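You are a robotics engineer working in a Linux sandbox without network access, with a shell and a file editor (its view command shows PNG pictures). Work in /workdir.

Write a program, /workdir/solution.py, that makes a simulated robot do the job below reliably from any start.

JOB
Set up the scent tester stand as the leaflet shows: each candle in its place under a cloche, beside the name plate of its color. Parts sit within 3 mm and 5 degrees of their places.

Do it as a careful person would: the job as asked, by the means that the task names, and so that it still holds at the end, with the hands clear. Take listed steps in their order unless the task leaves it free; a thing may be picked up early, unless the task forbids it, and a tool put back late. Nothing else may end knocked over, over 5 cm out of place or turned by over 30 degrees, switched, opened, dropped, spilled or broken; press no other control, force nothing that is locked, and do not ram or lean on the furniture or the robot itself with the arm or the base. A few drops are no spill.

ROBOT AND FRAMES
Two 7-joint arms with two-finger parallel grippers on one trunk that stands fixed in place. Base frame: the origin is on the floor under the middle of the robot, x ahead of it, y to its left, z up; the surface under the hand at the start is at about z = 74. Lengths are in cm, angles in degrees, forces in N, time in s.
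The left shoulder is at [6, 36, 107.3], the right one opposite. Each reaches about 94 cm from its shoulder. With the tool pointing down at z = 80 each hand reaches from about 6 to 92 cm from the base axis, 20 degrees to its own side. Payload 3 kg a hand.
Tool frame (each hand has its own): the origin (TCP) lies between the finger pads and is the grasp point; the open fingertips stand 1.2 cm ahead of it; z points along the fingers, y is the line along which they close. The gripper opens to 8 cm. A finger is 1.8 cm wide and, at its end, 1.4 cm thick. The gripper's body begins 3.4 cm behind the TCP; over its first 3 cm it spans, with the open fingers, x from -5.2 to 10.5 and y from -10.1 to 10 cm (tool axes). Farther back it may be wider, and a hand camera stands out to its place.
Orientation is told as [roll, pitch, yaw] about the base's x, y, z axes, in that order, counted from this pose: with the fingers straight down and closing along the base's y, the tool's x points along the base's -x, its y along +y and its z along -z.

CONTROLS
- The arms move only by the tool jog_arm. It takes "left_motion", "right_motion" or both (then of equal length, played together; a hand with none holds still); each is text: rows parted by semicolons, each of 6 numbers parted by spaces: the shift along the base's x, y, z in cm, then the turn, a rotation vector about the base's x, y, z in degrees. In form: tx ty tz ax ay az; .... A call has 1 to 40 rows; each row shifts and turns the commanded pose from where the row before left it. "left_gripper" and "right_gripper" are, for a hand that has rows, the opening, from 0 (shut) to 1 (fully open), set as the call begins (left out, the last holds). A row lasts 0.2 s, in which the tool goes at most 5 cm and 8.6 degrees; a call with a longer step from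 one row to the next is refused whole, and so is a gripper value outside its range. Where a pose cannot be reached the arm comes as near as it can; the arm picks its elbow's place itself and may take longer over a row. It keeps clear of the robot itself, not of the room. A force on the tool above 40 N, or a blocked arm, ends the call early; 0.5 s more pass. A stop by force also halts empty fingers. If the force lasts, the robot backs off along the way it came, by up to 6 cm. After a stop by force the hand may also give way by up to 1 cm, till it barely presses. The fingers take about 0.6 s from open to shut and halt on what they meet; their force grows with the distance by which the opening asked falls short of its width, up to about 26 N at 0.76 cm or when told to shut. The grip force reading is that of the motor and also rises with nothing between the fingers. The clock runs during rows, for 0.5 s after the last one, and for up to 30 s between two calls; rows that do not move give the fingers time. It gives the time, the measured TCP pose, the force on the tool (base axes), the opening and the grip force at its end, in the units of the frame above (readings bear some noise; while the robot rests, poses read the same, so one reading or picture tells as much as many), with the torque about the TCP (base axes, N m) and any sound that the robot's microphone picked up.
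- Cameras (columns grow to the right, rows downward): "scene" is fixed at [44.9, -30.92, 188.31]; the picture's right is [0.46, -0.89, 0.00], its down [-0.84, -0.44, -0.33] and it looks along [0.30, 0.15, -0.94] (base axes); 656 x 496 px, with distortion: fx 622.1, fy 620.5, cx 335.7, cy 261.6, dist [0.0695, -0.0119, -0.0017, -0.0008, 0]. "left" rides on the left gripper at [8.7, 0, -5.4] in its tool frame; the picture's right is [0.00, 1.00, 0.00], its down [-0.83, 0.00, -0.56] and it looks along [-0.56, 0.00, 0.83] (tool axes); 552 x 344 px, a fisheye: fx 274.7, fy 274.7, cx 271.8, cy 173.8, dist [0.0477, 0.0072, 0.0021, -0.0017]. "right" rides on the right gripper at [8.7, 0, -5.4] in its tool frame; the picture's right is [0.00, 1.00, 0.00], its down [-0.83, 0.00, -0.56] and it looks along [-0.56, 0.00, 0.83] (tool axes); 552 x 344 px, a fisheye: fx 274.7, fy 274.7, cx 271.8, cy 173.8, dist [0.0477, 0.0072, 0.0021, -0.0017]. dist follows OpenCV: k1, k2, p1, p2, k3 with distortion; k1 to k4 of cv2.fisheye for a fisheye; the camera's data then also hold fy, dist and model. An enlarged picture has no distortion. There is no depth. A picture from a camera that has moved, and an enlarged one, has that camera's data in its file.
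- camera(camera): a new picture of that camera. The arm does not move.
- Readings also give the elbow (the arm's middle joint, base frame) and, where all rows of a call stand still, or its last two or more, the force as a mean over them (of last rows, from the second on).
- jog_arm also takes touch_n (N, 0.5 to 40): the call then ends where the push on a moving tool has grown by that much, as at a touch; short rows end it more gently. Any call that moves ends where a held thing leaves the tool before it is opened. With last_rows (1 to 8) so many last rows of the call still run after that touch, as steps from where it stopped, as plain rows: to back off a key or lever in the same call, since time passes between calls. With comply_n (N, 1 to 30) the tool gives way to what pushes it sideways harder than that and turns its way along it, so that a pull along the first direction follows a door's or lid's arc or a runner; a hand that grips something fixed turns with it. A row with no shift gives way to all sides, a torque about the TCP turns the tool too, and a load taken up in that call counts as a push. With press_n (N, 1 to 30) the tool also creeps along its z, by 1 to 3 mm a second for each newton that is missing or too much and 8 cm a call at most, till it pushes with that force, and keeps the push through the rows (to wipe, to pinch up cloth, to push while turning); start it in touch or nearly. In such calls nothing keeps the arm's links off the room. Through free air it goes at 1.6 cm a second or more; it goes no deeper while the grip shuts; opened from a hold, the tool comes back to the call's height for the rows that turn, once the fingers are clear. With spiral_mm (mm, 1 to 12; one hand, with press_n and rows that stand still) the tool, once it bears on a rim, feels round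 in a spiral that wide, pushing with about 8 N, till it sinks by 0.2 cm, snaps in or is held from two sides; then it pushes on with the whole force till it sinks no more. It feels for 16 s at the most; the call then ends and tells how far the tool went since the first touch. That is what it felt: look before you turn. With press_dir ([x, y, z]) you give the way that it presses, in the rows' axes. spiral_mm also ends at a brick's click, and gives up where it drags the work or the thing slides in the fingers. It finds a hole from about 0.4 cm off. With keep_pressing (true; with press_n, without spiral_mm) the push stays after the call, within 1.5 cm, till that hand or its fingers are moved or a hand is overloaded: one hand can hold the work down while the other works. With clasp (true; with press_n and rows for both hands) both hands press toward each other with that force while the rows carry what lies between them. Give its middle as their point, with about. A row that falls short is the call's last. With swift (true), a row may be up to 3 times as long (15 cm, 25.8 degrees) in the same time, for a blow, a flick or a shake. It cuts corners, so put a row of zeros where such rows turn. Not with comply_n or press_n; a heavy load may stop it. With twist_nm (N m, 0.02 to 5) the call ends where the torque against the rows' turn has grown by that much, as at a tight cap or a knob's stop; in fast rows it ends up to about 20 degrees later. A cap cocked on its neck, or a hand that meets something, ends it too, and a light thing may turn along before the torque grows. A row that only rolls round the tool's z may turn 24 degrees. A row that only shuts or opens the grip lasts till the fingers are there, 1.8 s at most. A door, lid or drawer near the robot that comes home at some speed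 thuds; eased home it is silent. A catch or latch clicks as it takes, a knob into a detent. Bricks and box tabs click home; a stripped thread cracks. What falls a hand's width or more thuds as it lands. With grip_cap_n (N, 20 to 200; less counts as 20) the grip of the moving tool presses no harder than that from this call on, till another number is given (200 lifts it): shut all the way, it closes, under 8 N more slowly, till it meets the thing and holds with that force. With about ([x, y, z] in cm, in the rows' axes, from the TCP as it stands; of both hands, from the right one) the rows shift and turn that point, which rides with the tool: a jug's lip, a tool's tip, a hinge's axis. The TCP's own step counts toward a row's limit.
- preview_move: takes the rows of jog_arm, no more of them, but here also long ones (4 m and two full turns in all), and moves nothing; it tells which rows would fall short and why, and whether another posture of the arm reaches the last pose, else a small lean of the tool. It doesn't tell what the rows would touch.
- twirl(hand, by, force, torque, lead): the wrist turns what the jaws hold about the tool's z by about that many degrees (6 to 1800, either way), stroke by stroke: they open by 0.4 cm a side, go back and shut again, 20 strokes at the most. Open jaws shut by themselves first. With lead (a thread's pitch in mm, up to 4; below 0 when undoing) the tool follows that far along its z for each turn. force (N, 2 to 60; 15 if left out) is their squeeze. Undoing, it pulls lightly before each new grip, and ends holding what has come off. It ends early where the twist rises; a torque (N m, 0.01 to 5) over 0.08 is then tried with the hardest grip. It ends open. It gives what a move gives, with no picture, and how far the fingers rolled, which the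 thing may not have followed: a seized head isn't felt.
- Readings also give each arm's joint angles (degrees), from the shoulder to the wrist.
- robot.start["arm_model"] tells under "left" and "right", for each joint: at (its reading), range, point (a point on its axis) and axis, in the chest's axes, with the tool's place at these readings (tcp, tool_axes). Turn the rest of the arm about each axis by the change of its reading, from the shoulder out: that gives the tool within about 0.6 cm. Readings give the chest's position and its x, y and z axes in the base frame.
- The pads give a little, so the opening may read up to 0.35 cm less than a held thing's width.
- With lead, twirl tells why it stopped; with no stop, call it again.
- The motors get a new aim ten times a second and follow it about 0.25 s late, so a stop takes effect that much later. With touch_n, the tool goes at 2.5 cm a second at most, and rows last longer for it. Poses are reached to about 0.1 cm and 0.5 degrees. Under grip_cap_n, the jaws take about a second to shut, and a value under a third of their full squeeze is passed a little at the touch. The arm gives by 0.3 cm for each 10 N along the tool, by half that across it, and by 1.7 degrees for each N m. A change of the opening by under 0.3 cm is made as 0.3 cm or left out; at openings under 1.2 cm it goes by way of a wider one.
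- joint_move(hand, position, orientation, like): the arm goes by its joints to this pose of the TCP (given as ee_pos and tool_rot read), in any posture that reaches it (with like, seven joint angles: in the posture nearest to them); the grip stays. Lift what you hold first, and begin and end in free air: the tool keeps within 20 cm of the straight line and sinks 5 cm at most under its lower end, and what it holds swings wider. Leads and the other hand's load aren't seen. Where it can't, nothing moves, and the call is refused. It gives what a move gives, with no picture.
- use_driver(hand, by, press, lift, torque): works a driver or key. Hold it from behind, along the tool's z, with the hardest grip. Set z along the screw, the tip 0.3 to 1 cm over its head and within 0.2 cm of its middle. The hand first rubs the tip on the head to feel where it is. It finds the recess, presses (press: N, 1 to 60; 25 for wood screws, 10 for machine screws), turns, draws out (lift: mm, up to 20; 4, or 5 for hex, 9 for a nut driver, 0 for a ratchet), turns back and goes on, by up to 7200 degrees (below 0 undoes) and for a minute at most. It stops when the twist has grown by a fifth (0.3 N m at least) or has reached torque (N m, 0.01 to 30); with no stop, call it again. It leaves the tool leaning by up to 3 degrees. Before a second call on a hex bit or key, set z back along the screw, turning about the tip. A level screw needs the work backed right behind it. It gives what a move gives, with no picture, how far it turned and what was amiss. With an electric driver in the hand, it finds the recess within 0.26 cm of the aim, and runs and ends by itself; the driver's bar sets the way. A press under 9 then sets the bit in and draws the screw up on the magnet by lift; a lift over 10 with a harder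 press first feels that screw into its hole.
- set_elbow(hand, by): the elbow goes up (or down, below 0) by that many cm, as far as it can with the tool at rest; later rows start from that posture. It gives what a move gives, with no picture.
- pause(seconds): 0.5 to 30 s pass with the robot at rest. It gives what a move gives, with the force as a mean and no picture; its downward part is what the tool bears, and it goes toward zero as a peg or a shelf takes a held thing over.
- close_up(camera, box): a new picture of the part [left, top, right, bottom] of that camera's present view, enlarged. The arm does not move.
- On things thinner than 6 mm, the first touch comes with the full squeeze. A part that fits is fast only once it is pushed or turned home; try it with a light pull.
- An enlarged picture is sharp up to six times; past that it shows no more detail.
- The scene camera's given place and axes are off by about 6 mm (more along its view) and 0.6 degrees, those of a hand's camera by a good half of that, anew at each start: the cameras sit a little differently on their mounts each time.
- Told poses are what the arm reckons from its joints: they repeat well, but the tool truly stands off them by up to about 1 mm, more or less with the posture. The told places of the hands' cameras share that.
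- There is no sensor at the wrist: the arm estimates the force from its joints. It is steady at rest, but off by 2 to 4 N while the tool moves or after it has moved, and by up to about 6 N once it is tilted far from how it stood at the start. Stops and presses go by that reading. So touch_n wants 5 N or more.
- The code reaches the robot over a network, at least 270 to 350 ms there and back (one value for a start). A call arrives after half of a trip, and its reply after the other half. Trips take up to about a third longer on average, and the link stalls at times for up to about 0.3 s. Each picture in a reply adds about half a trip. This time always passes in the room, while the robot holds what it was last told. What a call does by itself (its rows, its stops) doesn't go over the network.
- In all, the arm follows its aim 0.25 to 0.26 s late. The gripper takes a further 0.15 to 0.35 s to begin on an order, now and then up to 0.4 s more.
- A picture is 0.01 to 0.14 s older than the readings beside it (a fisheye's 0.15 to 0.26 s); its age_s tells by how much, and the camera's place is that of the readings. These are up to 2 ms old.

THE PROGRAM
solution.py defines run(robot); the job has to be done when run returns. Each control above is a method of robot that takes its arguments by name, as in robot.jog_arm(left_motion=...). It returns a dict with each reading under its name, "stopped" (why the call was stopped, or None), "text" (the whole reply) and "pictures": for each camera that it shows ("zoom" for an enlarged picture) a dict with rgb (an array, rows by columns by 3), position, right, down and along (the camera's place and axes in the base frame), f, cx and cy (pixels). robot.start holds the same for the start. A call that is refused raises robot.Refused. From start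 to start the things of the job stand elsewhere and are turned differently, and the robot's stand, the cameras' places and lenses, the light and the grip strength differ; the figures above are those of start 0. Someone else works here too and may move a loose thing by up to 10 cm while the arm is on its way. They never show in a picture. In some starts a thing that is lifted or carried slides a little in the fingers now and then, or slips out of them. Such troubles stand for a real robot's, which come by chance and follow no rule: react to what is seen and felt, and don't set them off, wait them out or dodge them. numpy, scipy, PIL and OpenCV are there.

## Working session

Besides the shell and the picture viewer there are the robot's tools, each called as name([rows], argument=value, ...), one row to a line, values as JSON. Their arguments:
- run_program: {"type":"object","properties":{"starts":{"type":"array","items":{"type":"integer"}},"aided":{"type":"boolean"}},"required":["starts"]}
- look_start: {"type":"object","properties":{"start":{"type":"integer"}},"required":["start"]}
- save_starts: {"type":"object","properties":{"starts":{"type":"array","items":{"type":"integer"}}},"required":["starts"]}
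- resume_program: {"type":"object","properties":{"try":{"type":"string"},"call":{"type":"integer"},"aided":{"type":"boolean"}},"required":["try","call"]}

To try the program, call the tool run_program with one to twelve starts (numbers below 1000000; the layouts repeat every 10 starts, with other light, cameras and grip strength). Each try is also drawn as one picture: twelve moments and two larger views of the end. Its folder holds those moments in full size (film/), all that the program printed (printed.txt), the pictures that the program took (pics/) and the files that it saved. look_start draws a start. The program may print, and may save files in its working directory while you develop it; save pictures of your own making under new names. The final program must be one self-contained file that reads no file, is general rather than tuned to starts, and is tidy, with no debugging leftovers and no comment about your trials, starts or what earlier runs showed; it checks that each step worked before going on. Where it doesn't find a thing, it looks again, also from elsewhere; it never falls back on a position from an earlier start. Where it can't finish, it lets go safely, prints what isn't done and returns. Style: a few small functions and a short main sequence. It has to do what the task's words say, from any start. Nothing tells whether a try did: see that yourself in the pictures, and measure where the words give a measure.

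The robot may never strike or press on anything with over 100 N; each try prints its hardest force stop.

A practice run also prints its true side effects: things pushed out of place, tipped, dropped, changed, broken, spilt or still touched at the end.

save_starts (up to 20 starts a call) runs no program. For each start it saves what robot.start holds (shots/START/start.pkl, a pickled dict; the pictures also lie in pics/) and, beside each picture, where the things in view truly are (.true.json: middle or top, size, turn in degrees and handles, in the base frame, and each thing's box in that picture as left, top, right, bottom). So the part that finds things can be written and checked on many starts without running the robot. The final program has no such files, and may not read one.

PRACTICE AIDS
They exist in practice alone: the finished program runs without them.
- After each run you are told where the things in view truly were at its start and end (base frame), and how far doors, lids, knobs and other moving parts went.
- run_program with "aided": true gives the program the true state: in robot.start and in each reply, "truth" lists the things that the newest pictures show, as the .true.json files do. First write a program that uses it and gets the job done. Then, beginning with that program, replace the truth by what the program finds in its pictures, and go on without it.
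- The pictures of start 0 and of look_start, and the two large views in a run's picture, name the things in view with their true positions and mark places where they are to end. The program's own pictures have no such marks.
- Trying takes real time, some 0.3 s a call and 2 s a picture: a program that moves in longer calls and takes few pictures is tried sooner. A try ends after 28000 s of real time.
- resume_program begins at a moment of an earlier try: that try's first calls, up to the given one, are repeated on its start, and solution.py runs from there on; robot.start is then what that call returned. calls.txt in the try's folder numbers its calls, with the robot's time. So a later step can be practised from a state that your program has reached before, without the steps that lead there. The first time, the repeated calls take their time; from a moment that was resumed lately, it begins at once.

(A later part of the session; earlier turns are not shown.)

View /workdir/tmp/a.png

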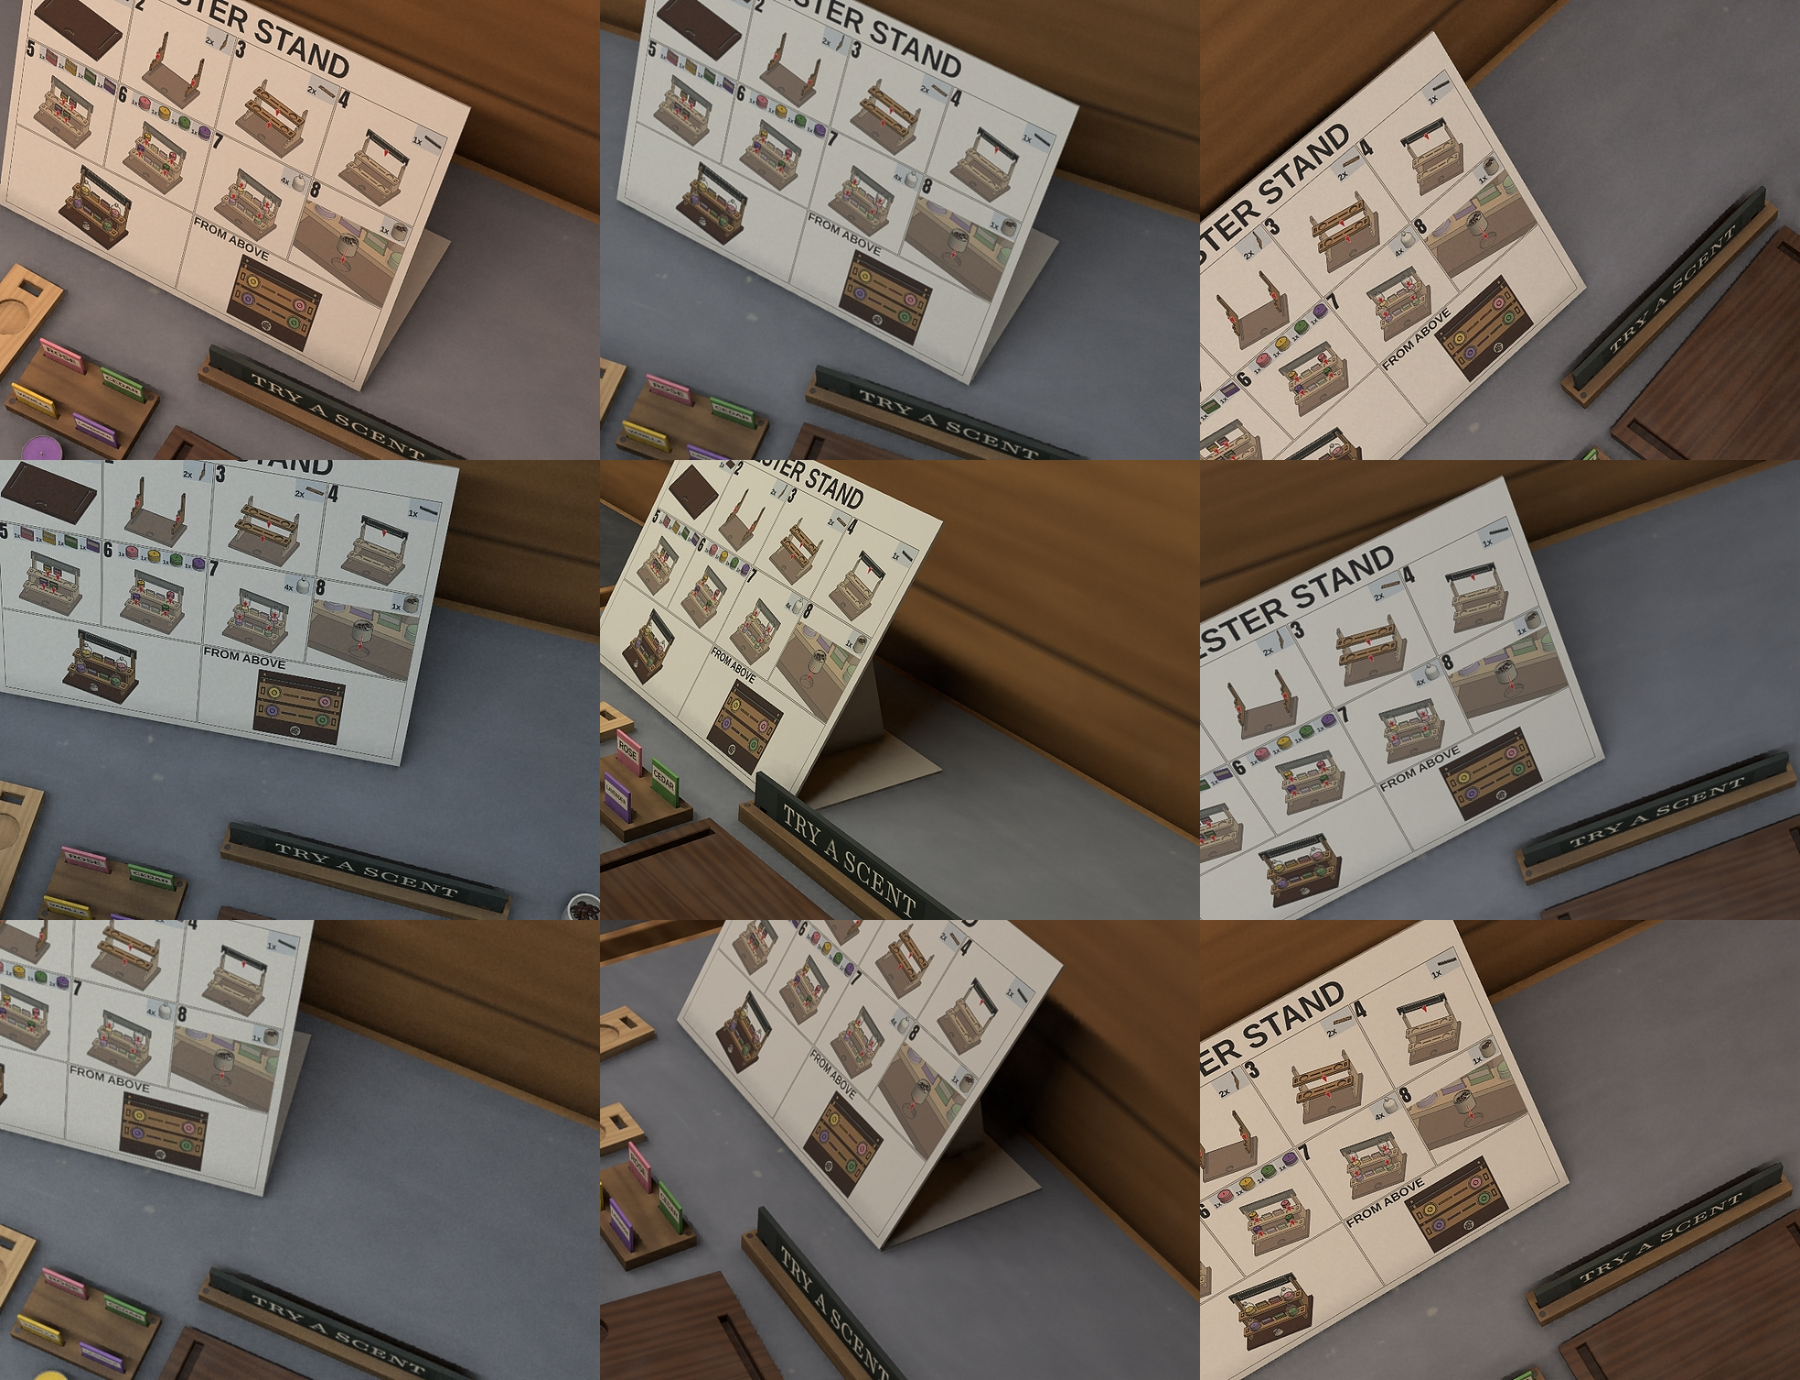

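View /workdir/tmp/b.png

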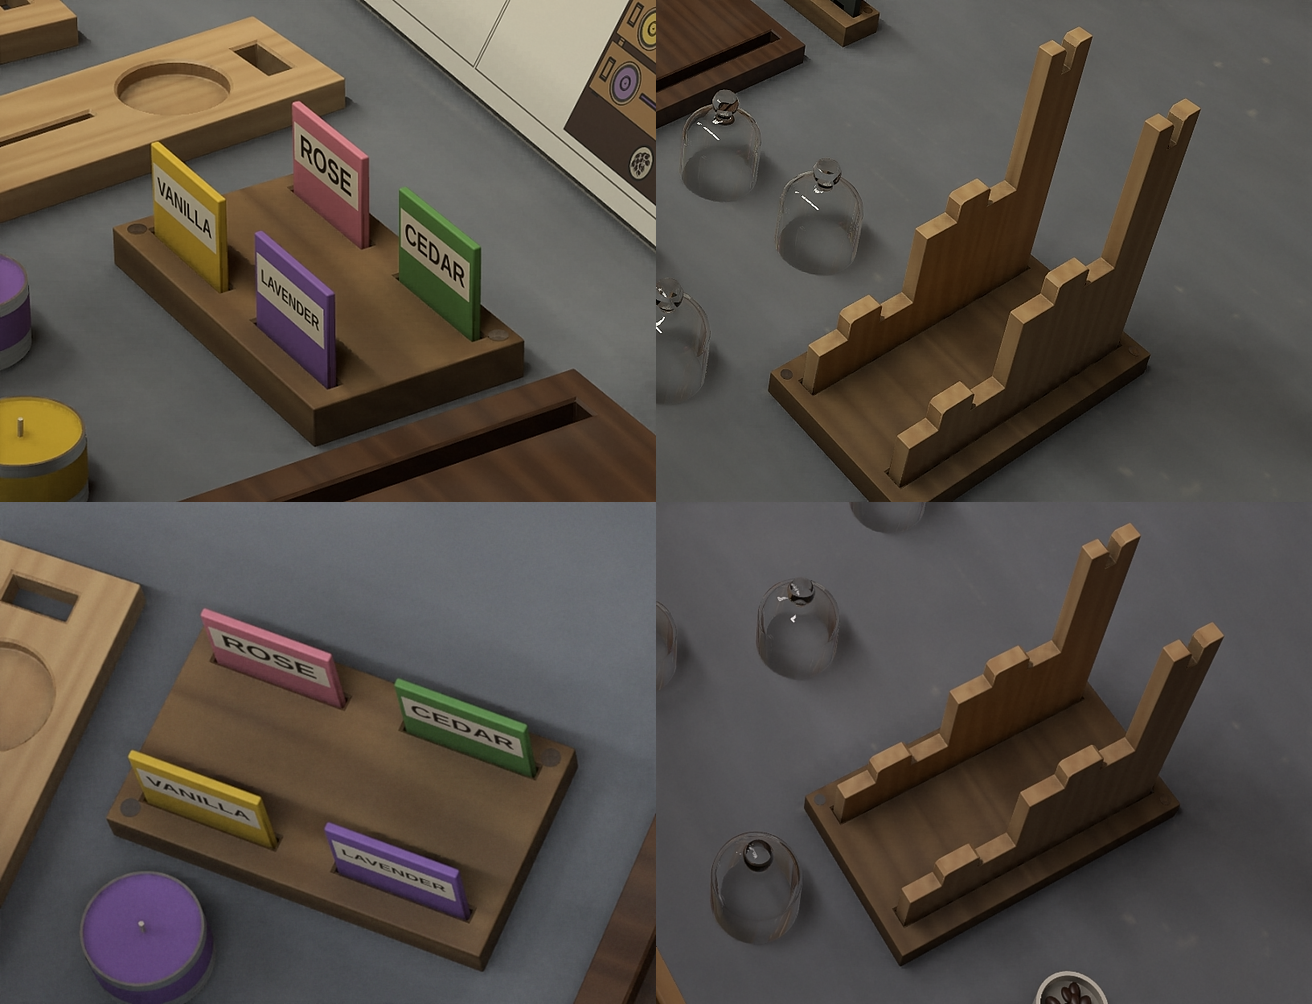

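```bash
cd /workdir
cat > solution.py <<'EOF'
import numpy as np, cv2
def proj(p, P):
    P=np.atleast_2d(P)-p['position']
    c=np.stack([P@p['right'],P@p['down'],P@p['along']],1)
    K=np.array([[p['f'],0,p['cx']],[0,p.get('fy',p['f']),p['cy']],[0,0,1]])
    return cv2.projectPoints(c,np.zeros(3),np.zeros(3),K,np.array(p['dist'],float))[0][:,0]
def zoom(robot,p,P,r):
    P=np.array(P,float)
    u=proj(p,P)[0]; s=r*p['f']/np.linalg.norm(P-p['position'])
    b=[int(max(0,u[0]-s*1.3)),int(max(0,u[1]-s)),int(min(655,u[0]+s*1.3)),int(min(495,u[1]+s))]
    return robot.close_up(camera='scene',box=b)
def run(robot):
    p=robot.start['pictures']['scene']
    r=robot.jog_arm(left_motion=";".join(["-2 3 0 0 0 0"]*10),right_motion=";".join(["-2 -3 0 0 0 0"]*10))
    print(r['text'])
    r=robot.camera(camera='scene')
    T={}
    for t in robot.start['truth']: T.setdefault(t['name'],[]).append(np.array(t['centre']))
    y=T['header board'][0][1]
    zoom(robot,p,T['walnut stand base'][0],16)
    for d in ([7,12,0],[-5,12,0],[7,-12,0],[-5,-12,0],[-8,0,0]): zoom(robot,p,T['walnut stand base'][0]+d,7)
    zoom(robot,p,T['tester tier'][0],15)
    for d in (-9,0,9): zoom(robot,p,T['tester tier'][0]+[d,0,0],7)
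    zoom(robot,p,[82,y+23,76],7)
    zoom(robot,p,[75,y-38.5,82],14)
    for d in ([71,y-38.5,77],[77,y-38.5,81],[82,y-38.5,90]): zoom(robot,p,d,7)
    for d in (-11,11): zoom(robot,p,[90.9,y+d,76],7)
    for c in T['glass cloche'][:2]: zoom(robot,p,c,7)
    zoom(robot,p,T['green tester candle'][0],7)
    for c in ('left','right'):
        q=robot.camera(camera=c)['pictures'][c]; print({k:v for k,v in q.items() if k!='rgb'})
EOF
cat > vt.py <<'EOF'
"""view tools"""
import numpy as np, cv2, json, glob
def load(path):
    p=json.load(open(path.replace('.png','.json')))
    p={k:(np.array(v,float) if isinstance(v,list) else v) for k,v in p.items()}
    p['rgb']=cv2.imread(path)[:,:,::-1].copy(); return p
def proj(p,P):
    P=np.asarray(P,float); sh=P.shape[:-1]; P=P.reshape(-1,3)-p['position']
    x,y,z=P@p['right'],P@p['down'],P@p['along']
    if p.get('model')=='fisheye':
        r=np.hypot(x,y)+1e-12; t=np.arctan2(r,z); k=p['dist']; s=t*(1+k[0]*t**2+k[1]*t**4+k[2]*t**6+k[3]*t**8)/r; a,b=x*s,y*s
    else:
        a,b=x/z,y/z
        if 'dist' in p:
            k=p['dist']; r2=a*a+b*b; s=1+k[0]*r2+k[1]*r2**2+k[4]*r2**3
            a,b=a*s+2*k[2]*a*b+k[3]*(r2+2*a*a), b*s+k[2]*(r2+2*b*b)+2*k[3]*a*b
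    return np.stack([p['f']*a+p['cx'],p.get('fy',p['f'])*b+p['cy']],-1).reshape(*sh,2)
def ortho(p,O,U,V,ur,vr,s=40,grid=True,gain=1.0):
    """image cols = u from ur[0]..ur[1], rows = v from vr[1] (top) to vr[0]"""
    u=np.arange(ur[0],ur[1],1/s); v=np.arange(vr[1],vr[0],-1/s)
    P=np.array(O,float)+u[None,:,None]*np.array(U,float)+v[:,None,None]*np.array(V,float)
    m=proj(p,P).astype(np.float32)
    im=cv2.remap(p['rgb'][:,:,::-1].copy(),m[...,0],m[...,1],cv2.INTER_CUBIC)
    im=np.clip(im*gain,0,255).astype(np.uint8)
    if grid:
        for a in range(int(np.ceil(ur[0])),int(ur[1])+1):
            x=int(round((a-ur[0])*s)); cv2.putText(im,str(a),(x-5,12),0,0.4,(0,255,255),1)
            for b in range(int(np.ceil(vr[0])),int(vr[1])+1):
                y=int(round((vr[1]-b)*s)); cv2.drawMarker(im,(x,y),(255,255,0),cv2.MARKER_CROSS,4,1)
        for b in range(int(np.ceil(vr[0])),int(vr[1])+1):
            cv2.putText(im,str(b),(0,int((vr[1]-b)*s)+4),0,0.4,(0,255,255),1)
    return im
def sheet(ims,cols,path,w=None):
    ims=[cv2.imread(i) if isinstance(i,str) else i for i in ims]
    if w: ims=[cv2.resize(i,(w,int(i.shape[0]*w/i.shape[1])),interpolation=cv2.INTER_AREA) for i in ims]
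    H=max(i.shape[0] for i in ims); W=max(i.shape[1] for i in ims); rows=-(-len(ims)//cols)
    o=np.zeros((H*rows,W*cols,3),np.uint8)
    for k,i in enumerate(ims): o[k//cols*H:k//cols*H+i.shape[0],k%cols*W:k%cols*W+i.shape[1]]=i
    cv2.imwrite(path,o)
EOF
```

```text
(no output)
```

run_program(starts=[4,6], aided=true)

```text
start 4: the program ran to its end; ended at 14 s after 24 calls; force stops 0; side effects: none; picture: runs/005_start4/film.png
truly, at the start (base frame, cm): walnut stand base middle [74.7, -14.0, 74.8], turned -90.0 degrees; stepped side middle [75.4, -49.3, 83.5], turned -90.0 degrees; stepped side middle [75.4, -55.7, 83.5], turned -90.0 degrees; tester tier middle [76.3, 22.3, 74.6], turned 4.0 degrees; tester tier middle [70.9, 32.8, 74.6], turned -3.0 degrees; header board middle [90.9, -14.0, 76.9], turned -90.0 degrees; purple tester candle middle [71.9, 13.1, 75.2], turned -96.0 degrees; glass cloche middle [64.1, -35.6, 77.2], turned -95.0 degrees; purple name plate middle [79.3, 5.5, 76.6], turned -90.0 degrees; green tester candle middle [62.5, 12.3, 75.2], turned -55.0 degrees; glass cloche middle [62.6, -43.3, 77.2], turned -19.0 degrees; green name plate middle [84.5, 5.5, 76.6], turned -90.0 degrees; yellow tester candle middle [69.4, 4.6, 75.2], turned -74.0 degrees; glass cloche middle [74.3, -33.3, 77.2], turned -88.0 degrees; yellow name plate middle [79.3, 12.1, 76.6], turned -90.0 degrees; pink tester candle middle [60.9, 4.6, 75.2], turned -161.0 degrees
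truly, at the end (base frame, cm): walnut stand base middle [74.7, -14.0, 74.8], turned -90.0 degrees; stepped side middle [75.4, -49.3, 83.5], turned -90.0 degrees; stepped side middle [75.4, -55.7, 83.5], turned -90.0 degrees; tester tier middle [76.3, 22.3, 74.6], turned 4.0 degrees; tester tier middle [70.9, 32.8, 74.6], turned -3.0 degrees; header board middle [90.9, -14.0, 76.9], turned -90.0 degrees; purple tester candle middle [71.9, 13.1, 75.2], turned -96.0 degrees; glass cloche middle [64.1, -35.6, 77.2], turned -95.0 degrees; purple name plate middle [79.3, 5.5, 76.6], turned -90.0 degrees; green tester candle middle [62.5, 12.3, 75.2], turned -55.0 degrees; glass cloche middle [62.6, -43.3, 77.2], turned -19.0 degrees; green name plate middle [84.5, 5.5, 76.6], turned -90.0 degrees; yellow tester candle middle [69.4, 4.6, 75.2], turned -74.0 degrees; glass cloche middle [74.3, -33.3, 77.2], turned -88.0 degrees; yellow name plate middle [79.3, 12.1, 76.6], turned -90.0 degrees; pink tester candle middle [60.9, 4.6, 75.2], turned -161.0 degrees
t: 2.9
left_ee_pos: [35.11, 46.91, 107.19]
left_tool_rot: [-0.1, 0.0, -0.1]
left_contact_force: [2.8, 1.4, 0.0]
left_wrist_torque: [-0.34, 0.09, 0.13]
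left_finger_gap: 8.0
left_gripper_force: 0.1
left_joint angles: [-3.3, -45.9, -15.7, 157.6, -12.0, 67.7, -9.8]
left_elbow: [-11.29, 37.2, 134.99]
right_ee_pos: [25.95, -53.35, 105.55]
right_tool_rot: [0.2, -0.1, 0.1]
right_contact_force: [-1.0, 1.2, -0.9]
right_wrist_torque: [-0.06, -0.1, -0.13]
right_finger_gap: 8.0
right_gripper_force: 0.1
right_joint angles: [-16.2, -59.1, -23.0, 165.0, -20.3, 73.0, -22.4]
right_elbow: [-17.21, -32.6, 130.0]
left joints allow a turn about the tool's z of: [240.0, -190.0]
right joints allow a turn about the tool's z of: [210.0, -220.0]
chest position: [-0.0, -0.01, 107.31]
chest axes: [[1.0, 0.0, 0.0], [0.0, 1.0, 0.0], [0.0, 0.0, 1.0]]
{'position': array([ 26.57,  46.93, 112.6 ]), 'right': array([-1.e-04,  1.e+00,  2.e-04]), 'down': array([ 8.268e-01, -1.000e-04,  5.626e-01]), 'along': array([ 5.626e-01,  3.000e-04, -8.268e-01]), 'f': 274.7, 'cx': 271.8, 'cy': 173.8, 'fy': 274.7, 'dist': array([ 0.0477,  0.0072,  0.0021, -0.0017]), 'model': 'fisheye', 'age_s': 0.231}
{'position': array([ 17.32, -53.44, 110.77]), 'right': array([-6.0e-04,  1.0e+00,  1.2e-03]), 'down': array([ 8.260e-01, -1.000e-04,  5.636e-01]), 'along': array([ 0.5636,  0.0014, -0.826 ]), 'f': 274.7, 'cx': 271.8, 'cy': 173.8, 'fy': 274.7, 'dist': array([ 0.0477,  0.0072,  0.0021, -0.0017]), 'model': 'fisheye', 'age_s': 0.173}

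start 6: the program ran to its end; ended at 16 s after 24 calls; force stops 0; side effects: none; picture: runs/005_start6/film.png
truly, at the start (base frame, cm): walnut stand base middle [74.7, -9.0, 74.8], turned -90.0 degrees; stepped side middle [75.4, -44.3, 83.5], turned -90.0 degrees; stepped side middle [75.4, -50.7, 83.5], turned -90.0 degrees; tester tier middle [81.1, 28.5, 74.6], turned -2.0 degrees; tester tier middle [82.2, 44.6, 74.6], turned 153.0 degrees; header board middle [90.9, -9.0, 76.9], turned -90.0 degrees; purple tester candle middle [70.7, 17.4, 75.2], turned 72.0 degrees; glass cloche middle [59.1, -23.8, 77.2], turned -102.0 degrees; purple name plate middle [79.3, 10.5, 76.6], turned -90.0 degrees; green tester candle middle [61.3, 19.2, 75.2], turned -44.0 degrees; glass cloche middle [67.0, -35.4, 77.2], turned -83.0 degrees; green name plate middle [84.5, 10.5, 76.6], turned -90.0 degrees; yellow tester candle middle [65.4, 9.0, 75.2], turned 177.0 degrees; glass cloche middle [78.2, -27.5, 77.2], turned 176.0 degrees; yellow name plate middle [79.3, 17.1, 76.6], turned -90.0 degrees; pink tester candle middle [59.4, 1.1, 75.2], turned 32.0 degrees
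truly, at the end (base frame, cm): walnut stand base middle [74.7, -9.0, 74.8], turned -90.0 degrees; stepped side middle [75.4, -44.3, 83.5], turned -90.0 degrees; stepped side middle [75.4, -50.7, 83.5], turned -90.0 degrees; tester tier middle [81.1, 28.5, 74.6], turned -2.0 degrees; tester tier middle [82.2, 44.6, 74.6], turned 153.0 degrees; header board middle [90.9, -9.0, 76.9], turned -90.0 degrees; purple tester candle middle [70.7, 17.4, 75.2], turned 72.0 degrees; glass cloche middle [59.1, -23.8, 77.2], turned -102.0 degrees; purple name plate middle [79.3, 10.5, 76.6], turned -90.0 degrees; green tester candle middle [61.3, 19.2, 75.2], turned -44.0 degrees; glass cloche middle [67.0, -35.4, 77.2], turned -83.0 degrees; green name plate middle [84.5, 10.5, 76.6], turned -90.0 degrees; yellow tester candle middle [65.4, 9.0, 75.2], turned 177.0 degrees; glass cloche middle [78.2, -27.5, 77.2], turned 176.0 degrees; yellow name plate middle [79.3, 17.1, 76.6], turned -90.0 degrees; pink tester candle middle [59.4, 1.1, 75.2], turned 32.0 degrees
t: 3.5
left_ee_pos: [42.88, 51.33, 103.76]
left_tool_rot: [0.0, 0.0, 0.0]
left_contact_force: [1.4, -0.4, -1.1]
left_wrist_torque: [0.1, 0.14, 0.16]
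left_finger_gap: 8.0
left_gripper_force: 0.1
left_joint angles: [-7.7, -24.4, -14.5, 148.3, -7.2, 55.7, -16.8]
left_elbow: [-0.02, 37.31, 139.4]
right_ee_pos: [31.1, -47.66, 106.07]
right_tool_rot: [0.0, 0.1, -0.1]
right_contact_force: [-1.5, -0.3, 0.4]
right_wrist_torque: [0.23, -0.08, 0.3]
right_finger_gap: 8.0
right_gripper_force: 0.0
right_joint angles: [-5.4, -54.4, -18.0, 163.2, -15.5, 70.6, -10.7]
right_elbow: [-15.29, -36.49, 132.12]
left joints allow a turn about the tool's z of: [230.0, -190.0]
right joints allow a turn about the tool's z of: [200.0, -240.0]
chest position: [0.02, 0.01, 107.32]
chest axes: [[1.0, 0.0, 0.0], [0.0, 1.0, 0.0], [0.0, 0.0, 1.0]]
{'position': array([ 34.15,  51.36, 109.16]), 'right': array([-8.e-04,  1.e+00,  1.e-04]), 'down': array([8.275e-01, 7.000e-04, 5.615e-01]), 'along': array([ 5.614e-01,  5.000e-04, -8.275e-01]), 'f': 274.7, 'cx': 271.8, 'cy': 173.8, 'fy': 274.7, 'dist': array([ 0.0477,  0.0072,  0.0021, -0.0017]), 'model': 'fisheye', 'age_s': 0.26}
{'position': array([ 22.46, -47.55, 111.32]), 'right': array([1.7e-03, 1.0e+00, 1.0e-04]), 'down': array([ 0.8281, -0.0015,  0.5605]), 'along': array([ 0.5605, -0.0009, -0.8281]), 'f': 274.7, 'cx': 271.8, 'cy': 173.8, 'fy': 274.7, 'dist': array([ 0.0477,  0.0072,  0.0021, -0.0017]), 'model': 'fisheye', 'age_s': 0.224}
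```

```bash
cd /workdir; ls runs/005_start6/pics | grep png | tr '\n' ' '; python3 -c "
from vt import *
f=sorted(glob.glob('runs/005_start6/pics/*zoom.png')); g=sorted(glob.glob('runs/005_start4/pics/*zoom.png'))
P=[load(x) for x in f]; Q=[load(x) for x in g]
a=ortho(P[0],[74.7,-9,75.6],[0,-1,0],[1,0,0],(-16,16),(-13,13),30,gain=2.2)
b=ortho(Q[11],[75.4,-49.75,74.5],[1,0,0],[0,0,1],(-10,10),(-1,19),40,gain=1.8)
sheet([a,b],2,'tmp/a.png')
"
```

```text
000_left.png 000_right.png 000_scene.png 002_scene.png 003_zoom.png 004_zoom.png 005_zoom.png 006_zoom.png 007_zoom.png 008_zoom.png 009_zoom.png 010_zoom.png 011_zoom.png 013_zoom.png 014_zoom.png 015_zoom.png 016_zoom.png 017_zoom.png 018_zoom.png 019_zoom.png 020_zoom.png 021_zoom.png 022_zoom.png 024_zoom.png 025_left.png 026_right.png 
```

View /workdir/tmp/a.png

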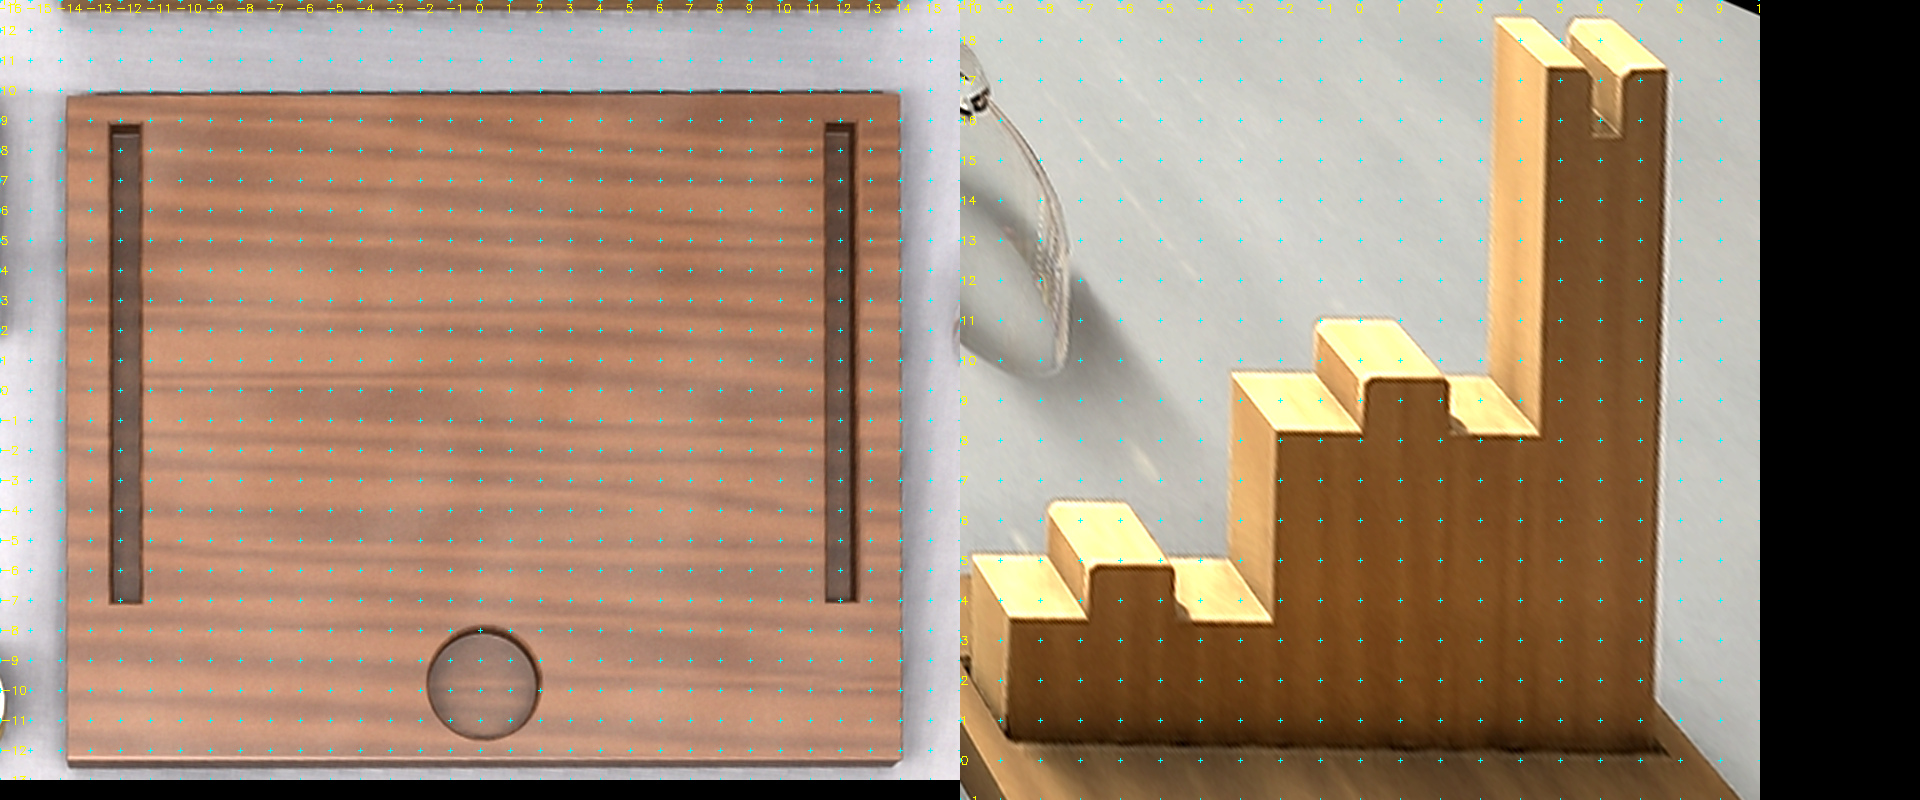

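```bash
cd /workdir; python3 -c "
from vt import *
f=sorted(glob.glob('runs/005_start6/pics/*zoom.png')); g=sorted(glob.glob('runs/005_start4/pics/*zoom.png'))
P=[load(x) for x in f]; Q=[load(x) for x in g]
c,s=np.cos(np.radians(-2)),np.sin(np.radians(-2))
a=ortho(P[6],[80.1,28.5,75.2],[c,s,0],[-s,c,0],(-15,15),(-4,4),60,gain=1.3)
b=np.maximum(ortho(P[7],[80.1,28.5,75.2],[c,s,0],[-s,c,0],(-15,0),(-4,4),60,gain=1.3),0)
b2=ortho(P[9],[80.1,28.5,75.2],[c,s,0],[-s,c,0],(0,15),(-4,4),60,gain=1.3)
sheet([a,np.hstack([b,b2])],1,'tmp/a.png')
G=lambda p,k=1.6:np.clip(p['rgb'][:,:,::-1]*k,0,255).astype(np.uint8)
sheet([G(Q[15]),G(Q[16]),G(Q[17]),G(P[15]),G(P[10]),G(Q[19])],3,'tmp/b.png',w=620)
"
```

```text
(no output)
```

View /workdir/tmp/a.png

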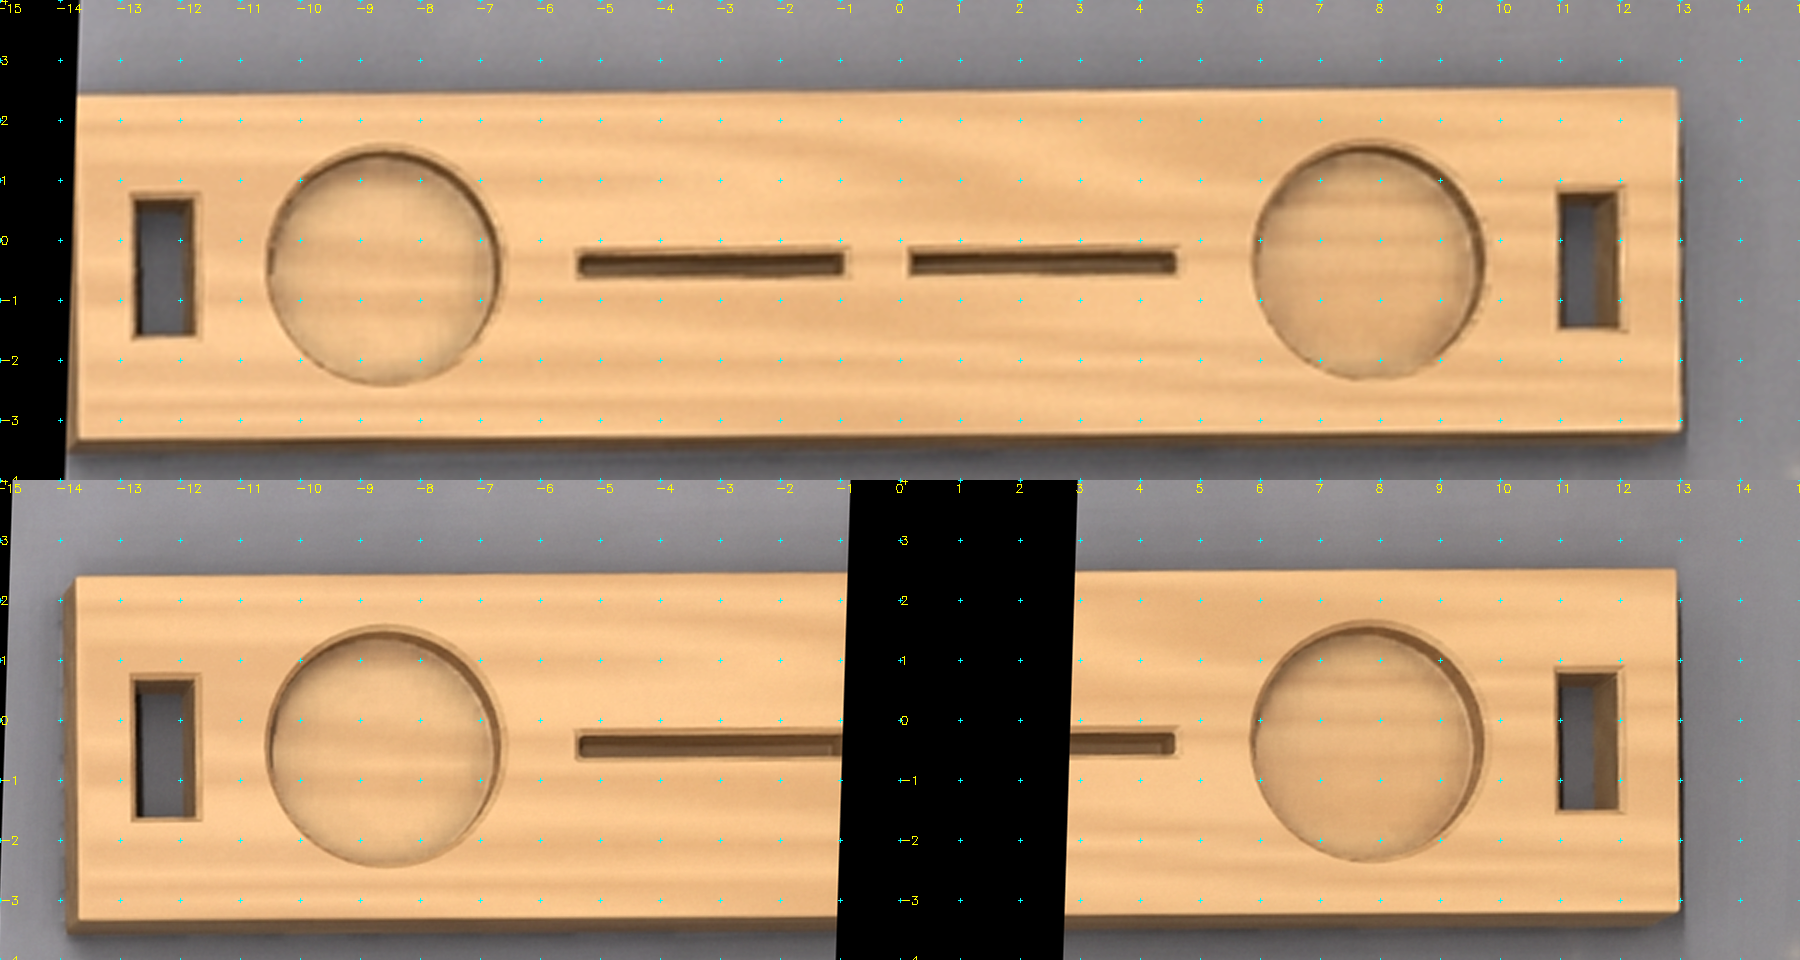

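View /workdir/tmp/b.png

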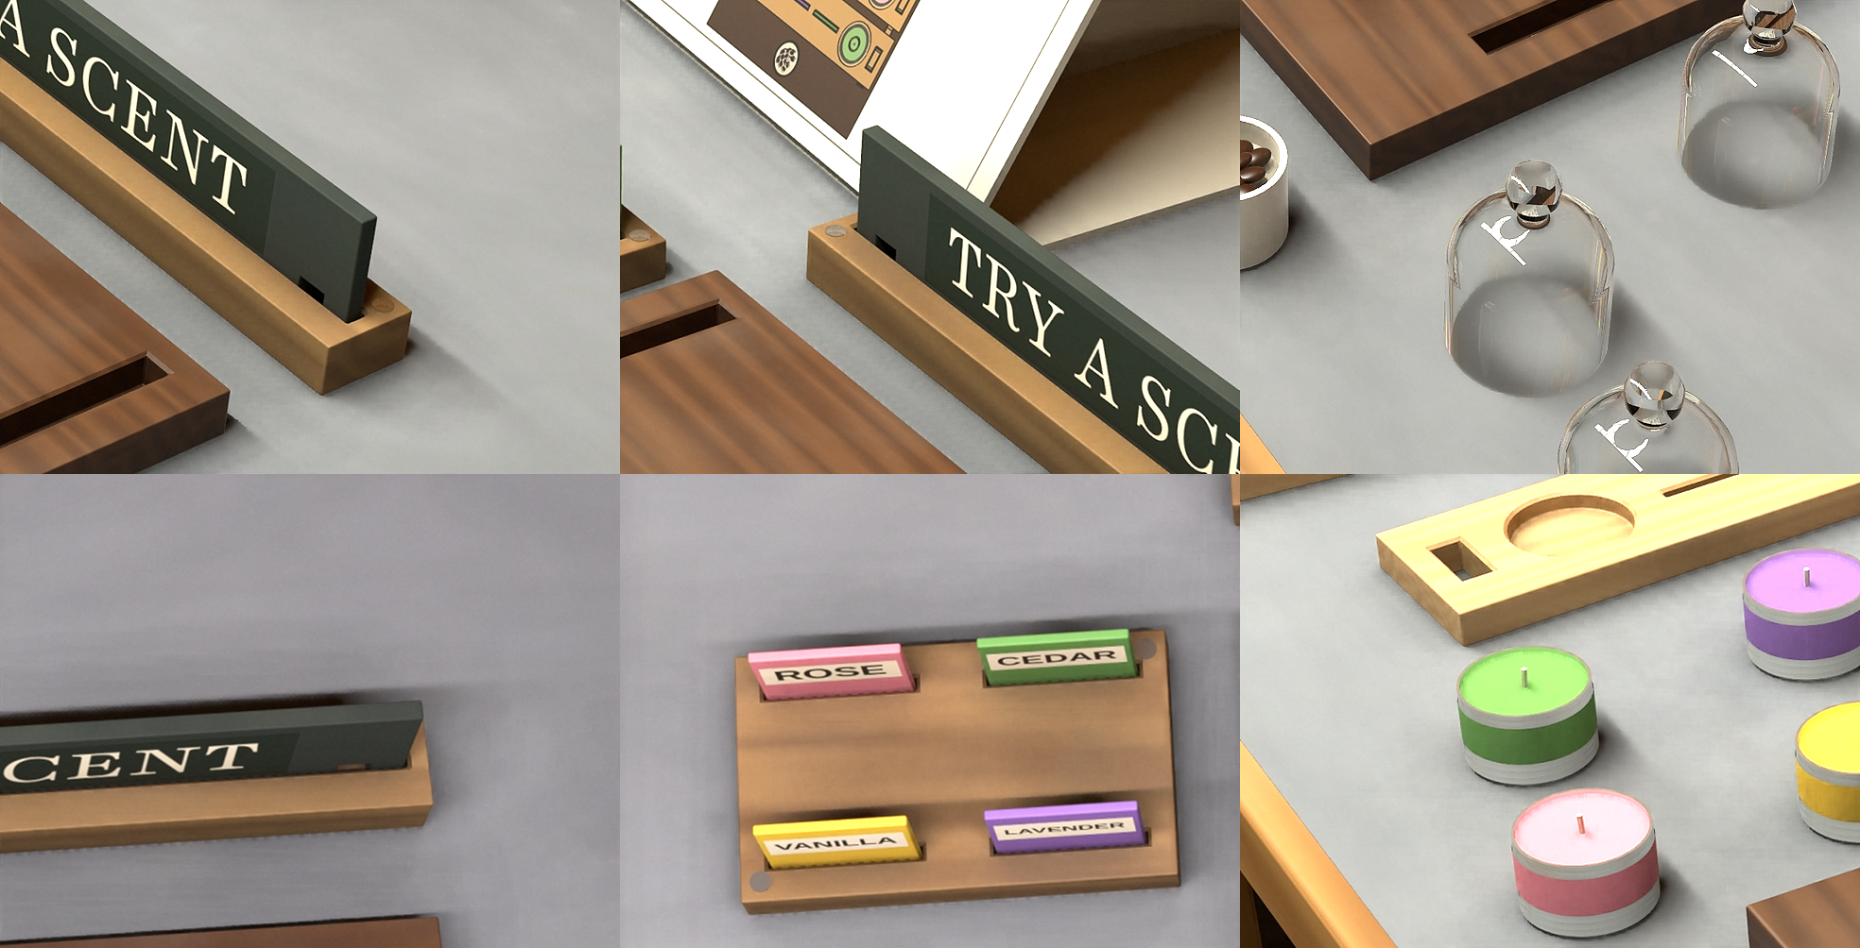

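```bash
cd /workdir
cat > mo.py <<'EOF'
import numpy as np, cv2
from scipy.spatial.transform import Rotation as Rot
R0=np.diag([-1.,1,-1])
def rot(axis,deg): return Rot.from_euler(axis,deg,degrees=True).as_matrix()
def tool(r,h): return np.array(r[h+'_ee_pos']), rot('xyz',r[h+'_tool_rot'])@R0
class M:
    def __init__(s,robot): s.robot=robot; s.r=robot.start
    def rows(s,h,p,R,step=3.,ang=7.):
        p0,Ra=tool(s.r,h); d=np.array(p,float)-p0
        w=Rot.from_matrix((Ra if R is None else R)@Ra.T).as_rotvec(degrees=True)
        n=min(40,int(max(1,np.ceil(np.linalg.norm(d)/step),np.ceil(np.linalg.norm(w)/ang))))
        return ";".join([" ".join(f"{v:.4f}" for v in np.r_[d,w]/n)]*n)
    def go(s,h,p,R=None,grip=None,step=3.,ang=7.,**k):
        k[h+'_motion']=s.rows(h,p,R,step,ang)
        if grip is not None: k[h+'_gripper']=grip/8
        s.r=s.robot.jog_arm(**k); s.say(h,p); return s.r
    def rel(s,h,rows,grip=None,**k):
        k[h+'_motion']=";".join(" ".join(f"{v:.4f}" for v in (list(r)+[0,0,0])[:6]) for r in rows)
        if grip is not None: k[h+'_gripper']=grip/8
        s.r=s.robot.jog_arm(**k); s.say(h); return s.r
    def say(s,h,p=None):
        r=s.r; print(h[0],r['t'],r[h+'_ee_pos'],r[h+'_tool_rot'],'F',r[h+'_contact_force'],'T',r[h+'_wrist_torque'],'gap',r[h+'_finger_gap'],r[h+'_gripper_force'],r['stopped'] or '', [l for l in r['text'].split('\n') if 'sound' in l or 'short' in l] or '')
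EOF
cat > exp.py <<'EOF'
def run(robot):
    m=M(robot)
    for y,pitch,roll in [(-9,20,0),(-9,25,0),(-9,30,0),(-9,35,0),(-9,25,25),(-14,20,0),(-14,25,0),(-14,20,20),(-19,15,20),(-19,20,0),(-19,20,15),(-19,25,0)]:
        R=rot('y',-pitch)@rot('x',roll)@rot('z',90)@R0
        p0,Ra=tool(m.r,'right')
        rows=m.rows('right',[70,y,95],R,100,400)+";"+" ".join(map(str,[20.9,0,-16,0,0,0]))
        print(y,pitch,roll,robot.preview_move(right_motion=rows)['text'][:330].replace('\n',' '))
    # look at the left hand with the right one
    m.go('left',[55,12,100],R0,grip=3)
    m.go('right',[55,-12,105],rot('z',90)@rot('y',-50)@R0)
    robot.camera(camera='right'); robot.close_up(camera='right',box=[176,50,376,250])
    m.go('left',[55,12,100],rot('z',-90)@R0,grip=3)
    robot.camera(camera='right'); robot.close_up(camera='right',box=[176,50,376,250])
EOF
cat mo.py exp.py > solution.py
```

```text
(no output)
```

run_program(starts=[6], aided=true)

```text
start 6: the program ran to its end; ended at 16 s after 19 calls; force stops 0; side effects: none; picture: runs/006_start6/film.png
truly, at the start (base frame, cm): walnut stand base middle [74.7, -9.0, 74.8], turned -90.0 degrees; stepped side middle [75.4, -44.3, 83.5], turned -90.0 degrees; stepped side middle [75.4, -50.7, 83.5], turned -90.0 degrees; tester tier middle [81.1, 28.5, 74.6], turned -2.0 degrees; tester tier middle [82.2, 44.6, 74.6], turned 153.0 degrees; header board middle [90.9, -9.0, 76.9], turned -90.0 degrees; purple tester candle middle [70.7, 17.4, 75.2], turned 72.0 degrees; glass cloche middle [59.1, -23.8, 77.2], turned -102.0 degrees; purple name plate middle [79.3, 10.5, 76.6], turned -90.0 degrees; green tester candle middle [61.3, 19.2, 75.2], turned -44.0 degrees; glass cloche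 middle [67.0, -35.4, 77.2], turned -83.0 degrees; green name plate middle [84.5, 10.5, 76.6], turned -90.0 degrees; yellow tester candle middle [65.4, 9.0, 75.2], turned 177.0 degrees; glass cloche middle [78.2, -27.5, 77.2], turned 176.0 degrees; yellow name plate middle [79.3, 17.1, 76.6], turned -90.0 degrees; pink tester candle middle [59.4, 1.1, 75.2], turned 32.0 degrees
truly, at the end (base frame, cm): walnut stand base middle [74.7, -9.0, 74.8], turned -90.0 degrees; stepped side middle [75.4, -44.3, 83.5], turned -90.0 degrees; stepped side middle [75.4, -50.7, 83.5], turned -90.0 degrees; tester tier middle [81.1, 28.5, 74.6], turned -2.0 degrees; tester tier middle [82.2, 44.6, 74.6], turned 153.0 degrees; header board middle [90.9, -9.0, 76.9], turned -90.0 degrees; purple tester candle middle [70.7, 17.4, 75.2], turned 72.0 degrees; glass cloche middle [59.1, -23.8, 77.2], turned -102.0 degrees; purple name plate middle [79.3, 10.5, 76.6], turned -90.0 degrees; green tester candle middle [61.3, 19.2, 75.2], turned -44.0 degrees; glass cloche middle [67.0, -35.4, 77.2], turned -83.0 degrees; green name plate middle [84.5, 10.5, 76.6], turned -90.0 degrees; yellow tester candle middle [65.4, 9.0, 75.2], turned 177.0 degrees; glass cloche middle [78.2, -27.5, 77.2], turned 176.0 degrees; yellow name plate middle [79.3, 17.1, 76.6], turned -90.0 degrees; pink tester candle middle [59.4, 1.1, 75.2], turned 32.0 degrees
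-9 20 0 right hand would fall short: row 2 (row 2: the arm is stretched; short by 3.6 cm and 0.0 degrees; no clear posture reaches the last pose from here)
-9 25 0 right hand would fall short: row 2 (row 2: the arm is stretched; short by 2.3 cm and 0.0 degrees; no clear posture reaches the last pose from here)
-9 30 0 right hand would fall short: row 2 (row 2: the arm is stretched; short by 1.2 cm and 0.0 degrees; no clear posture reaches the last pose from here)
-9 35 0 right hand would fall short: row 2 (row 2: the arm is stretched; short by 0.4 cm and 0.0 degrees; no clear posture reaches the last pose from here)
-9 25 25 right hand would fall short: row 2 (row 2: the arm is stretched; short by 1.1 cm and 0.0 degrees; no clear posture reaches the last pose from here)
-14 20 0 right hand would fall short: row 2 (row 2: the arm is stretched; short by 1.8 cm and 0.0 degrees; no clear posture reaches the last pose from here)
-14 25 0 right hand would fall short: row 2 (row 2: the arm is stretched; short by 0.5 cm and 0.0 degrees; no clear posture reaches the last pose from here)
-14 20 20 right hand would fall short: row 2 (row 2: the arm is stretched; short by 0.9 cm and 0.0 degrees; no clear posture reaches the last pose from here)
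-19 15 20 right hand would fall short: row 2 (row 2: the arm is stretched; short by 1.2 cm and 0.0 degrees; no clear posture reaches the last pose from here)
-19 20 0 right hand would fall short: row 2 (row 2: the arm is stretched; short by 0.5 cm and 0.0 degrees; no clear posture reaches the last pose from here)
-19 20 15 every row is in reach
-19 25 0 every row is in reach
l 6.2 [54.99, 11.96, 99.99] [0.1, 0.0, 0.1] F [0.4, 1.3, 0.0] T [-0.18, 0.09, 0.09] gap 3.05 0.1  
r 10.1 [54.98, -11.98, 105.09] [0.1, -50.1, 90.2] F [-2.3, 0.1, -1.1] T [-0.07, -0.28, 0.12] gap 8.0 0.2  
l 14.7 [54.99, 11.94, 100.01] [-0.2, 0.1, -90.3] F [0.7, 0.3, -1.0] T [0.01, 0.13, -0.07] gap 3.05 0.2
```

```bash
cd /workdir; ls runs/006_start6/pics runs/006_start6/film | grep png | tr '\n' ' '; python3 -c "
from vt import *
f=sorted(glob.glob('runs/006_start6/pics/0[1-9]*_right.png')+glob.glob('runs/006_start6/pics/00[1-9]*_right.png')); z=sorted(glob.glob('runs/006_start6/pics/*zoom.png'))
a=ortho(load(f[0]),[55,12,100],[1,0,0],[0,0,1],(-13,9),(-3,16),36)
b=ortho(load(f[1]),[55,12,100],[1,0,0],[0,0,1],(-12,12),(-3,16),36)
sheet([a,b],2,'tmp/a.png')
"
```

```text
00_0s.png 01_0s.png 02_6s.png 03_6s.png 04_6s.png 05_6s.png 06_15s.png 07_15s.png 08_15s.png 09_15s.png 10_16s.png 11_16s.png 000_left.png 000_right.png 000_scene.png 016_right.png 017_zoom.png 020_right.png 021_zoom.png 
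```

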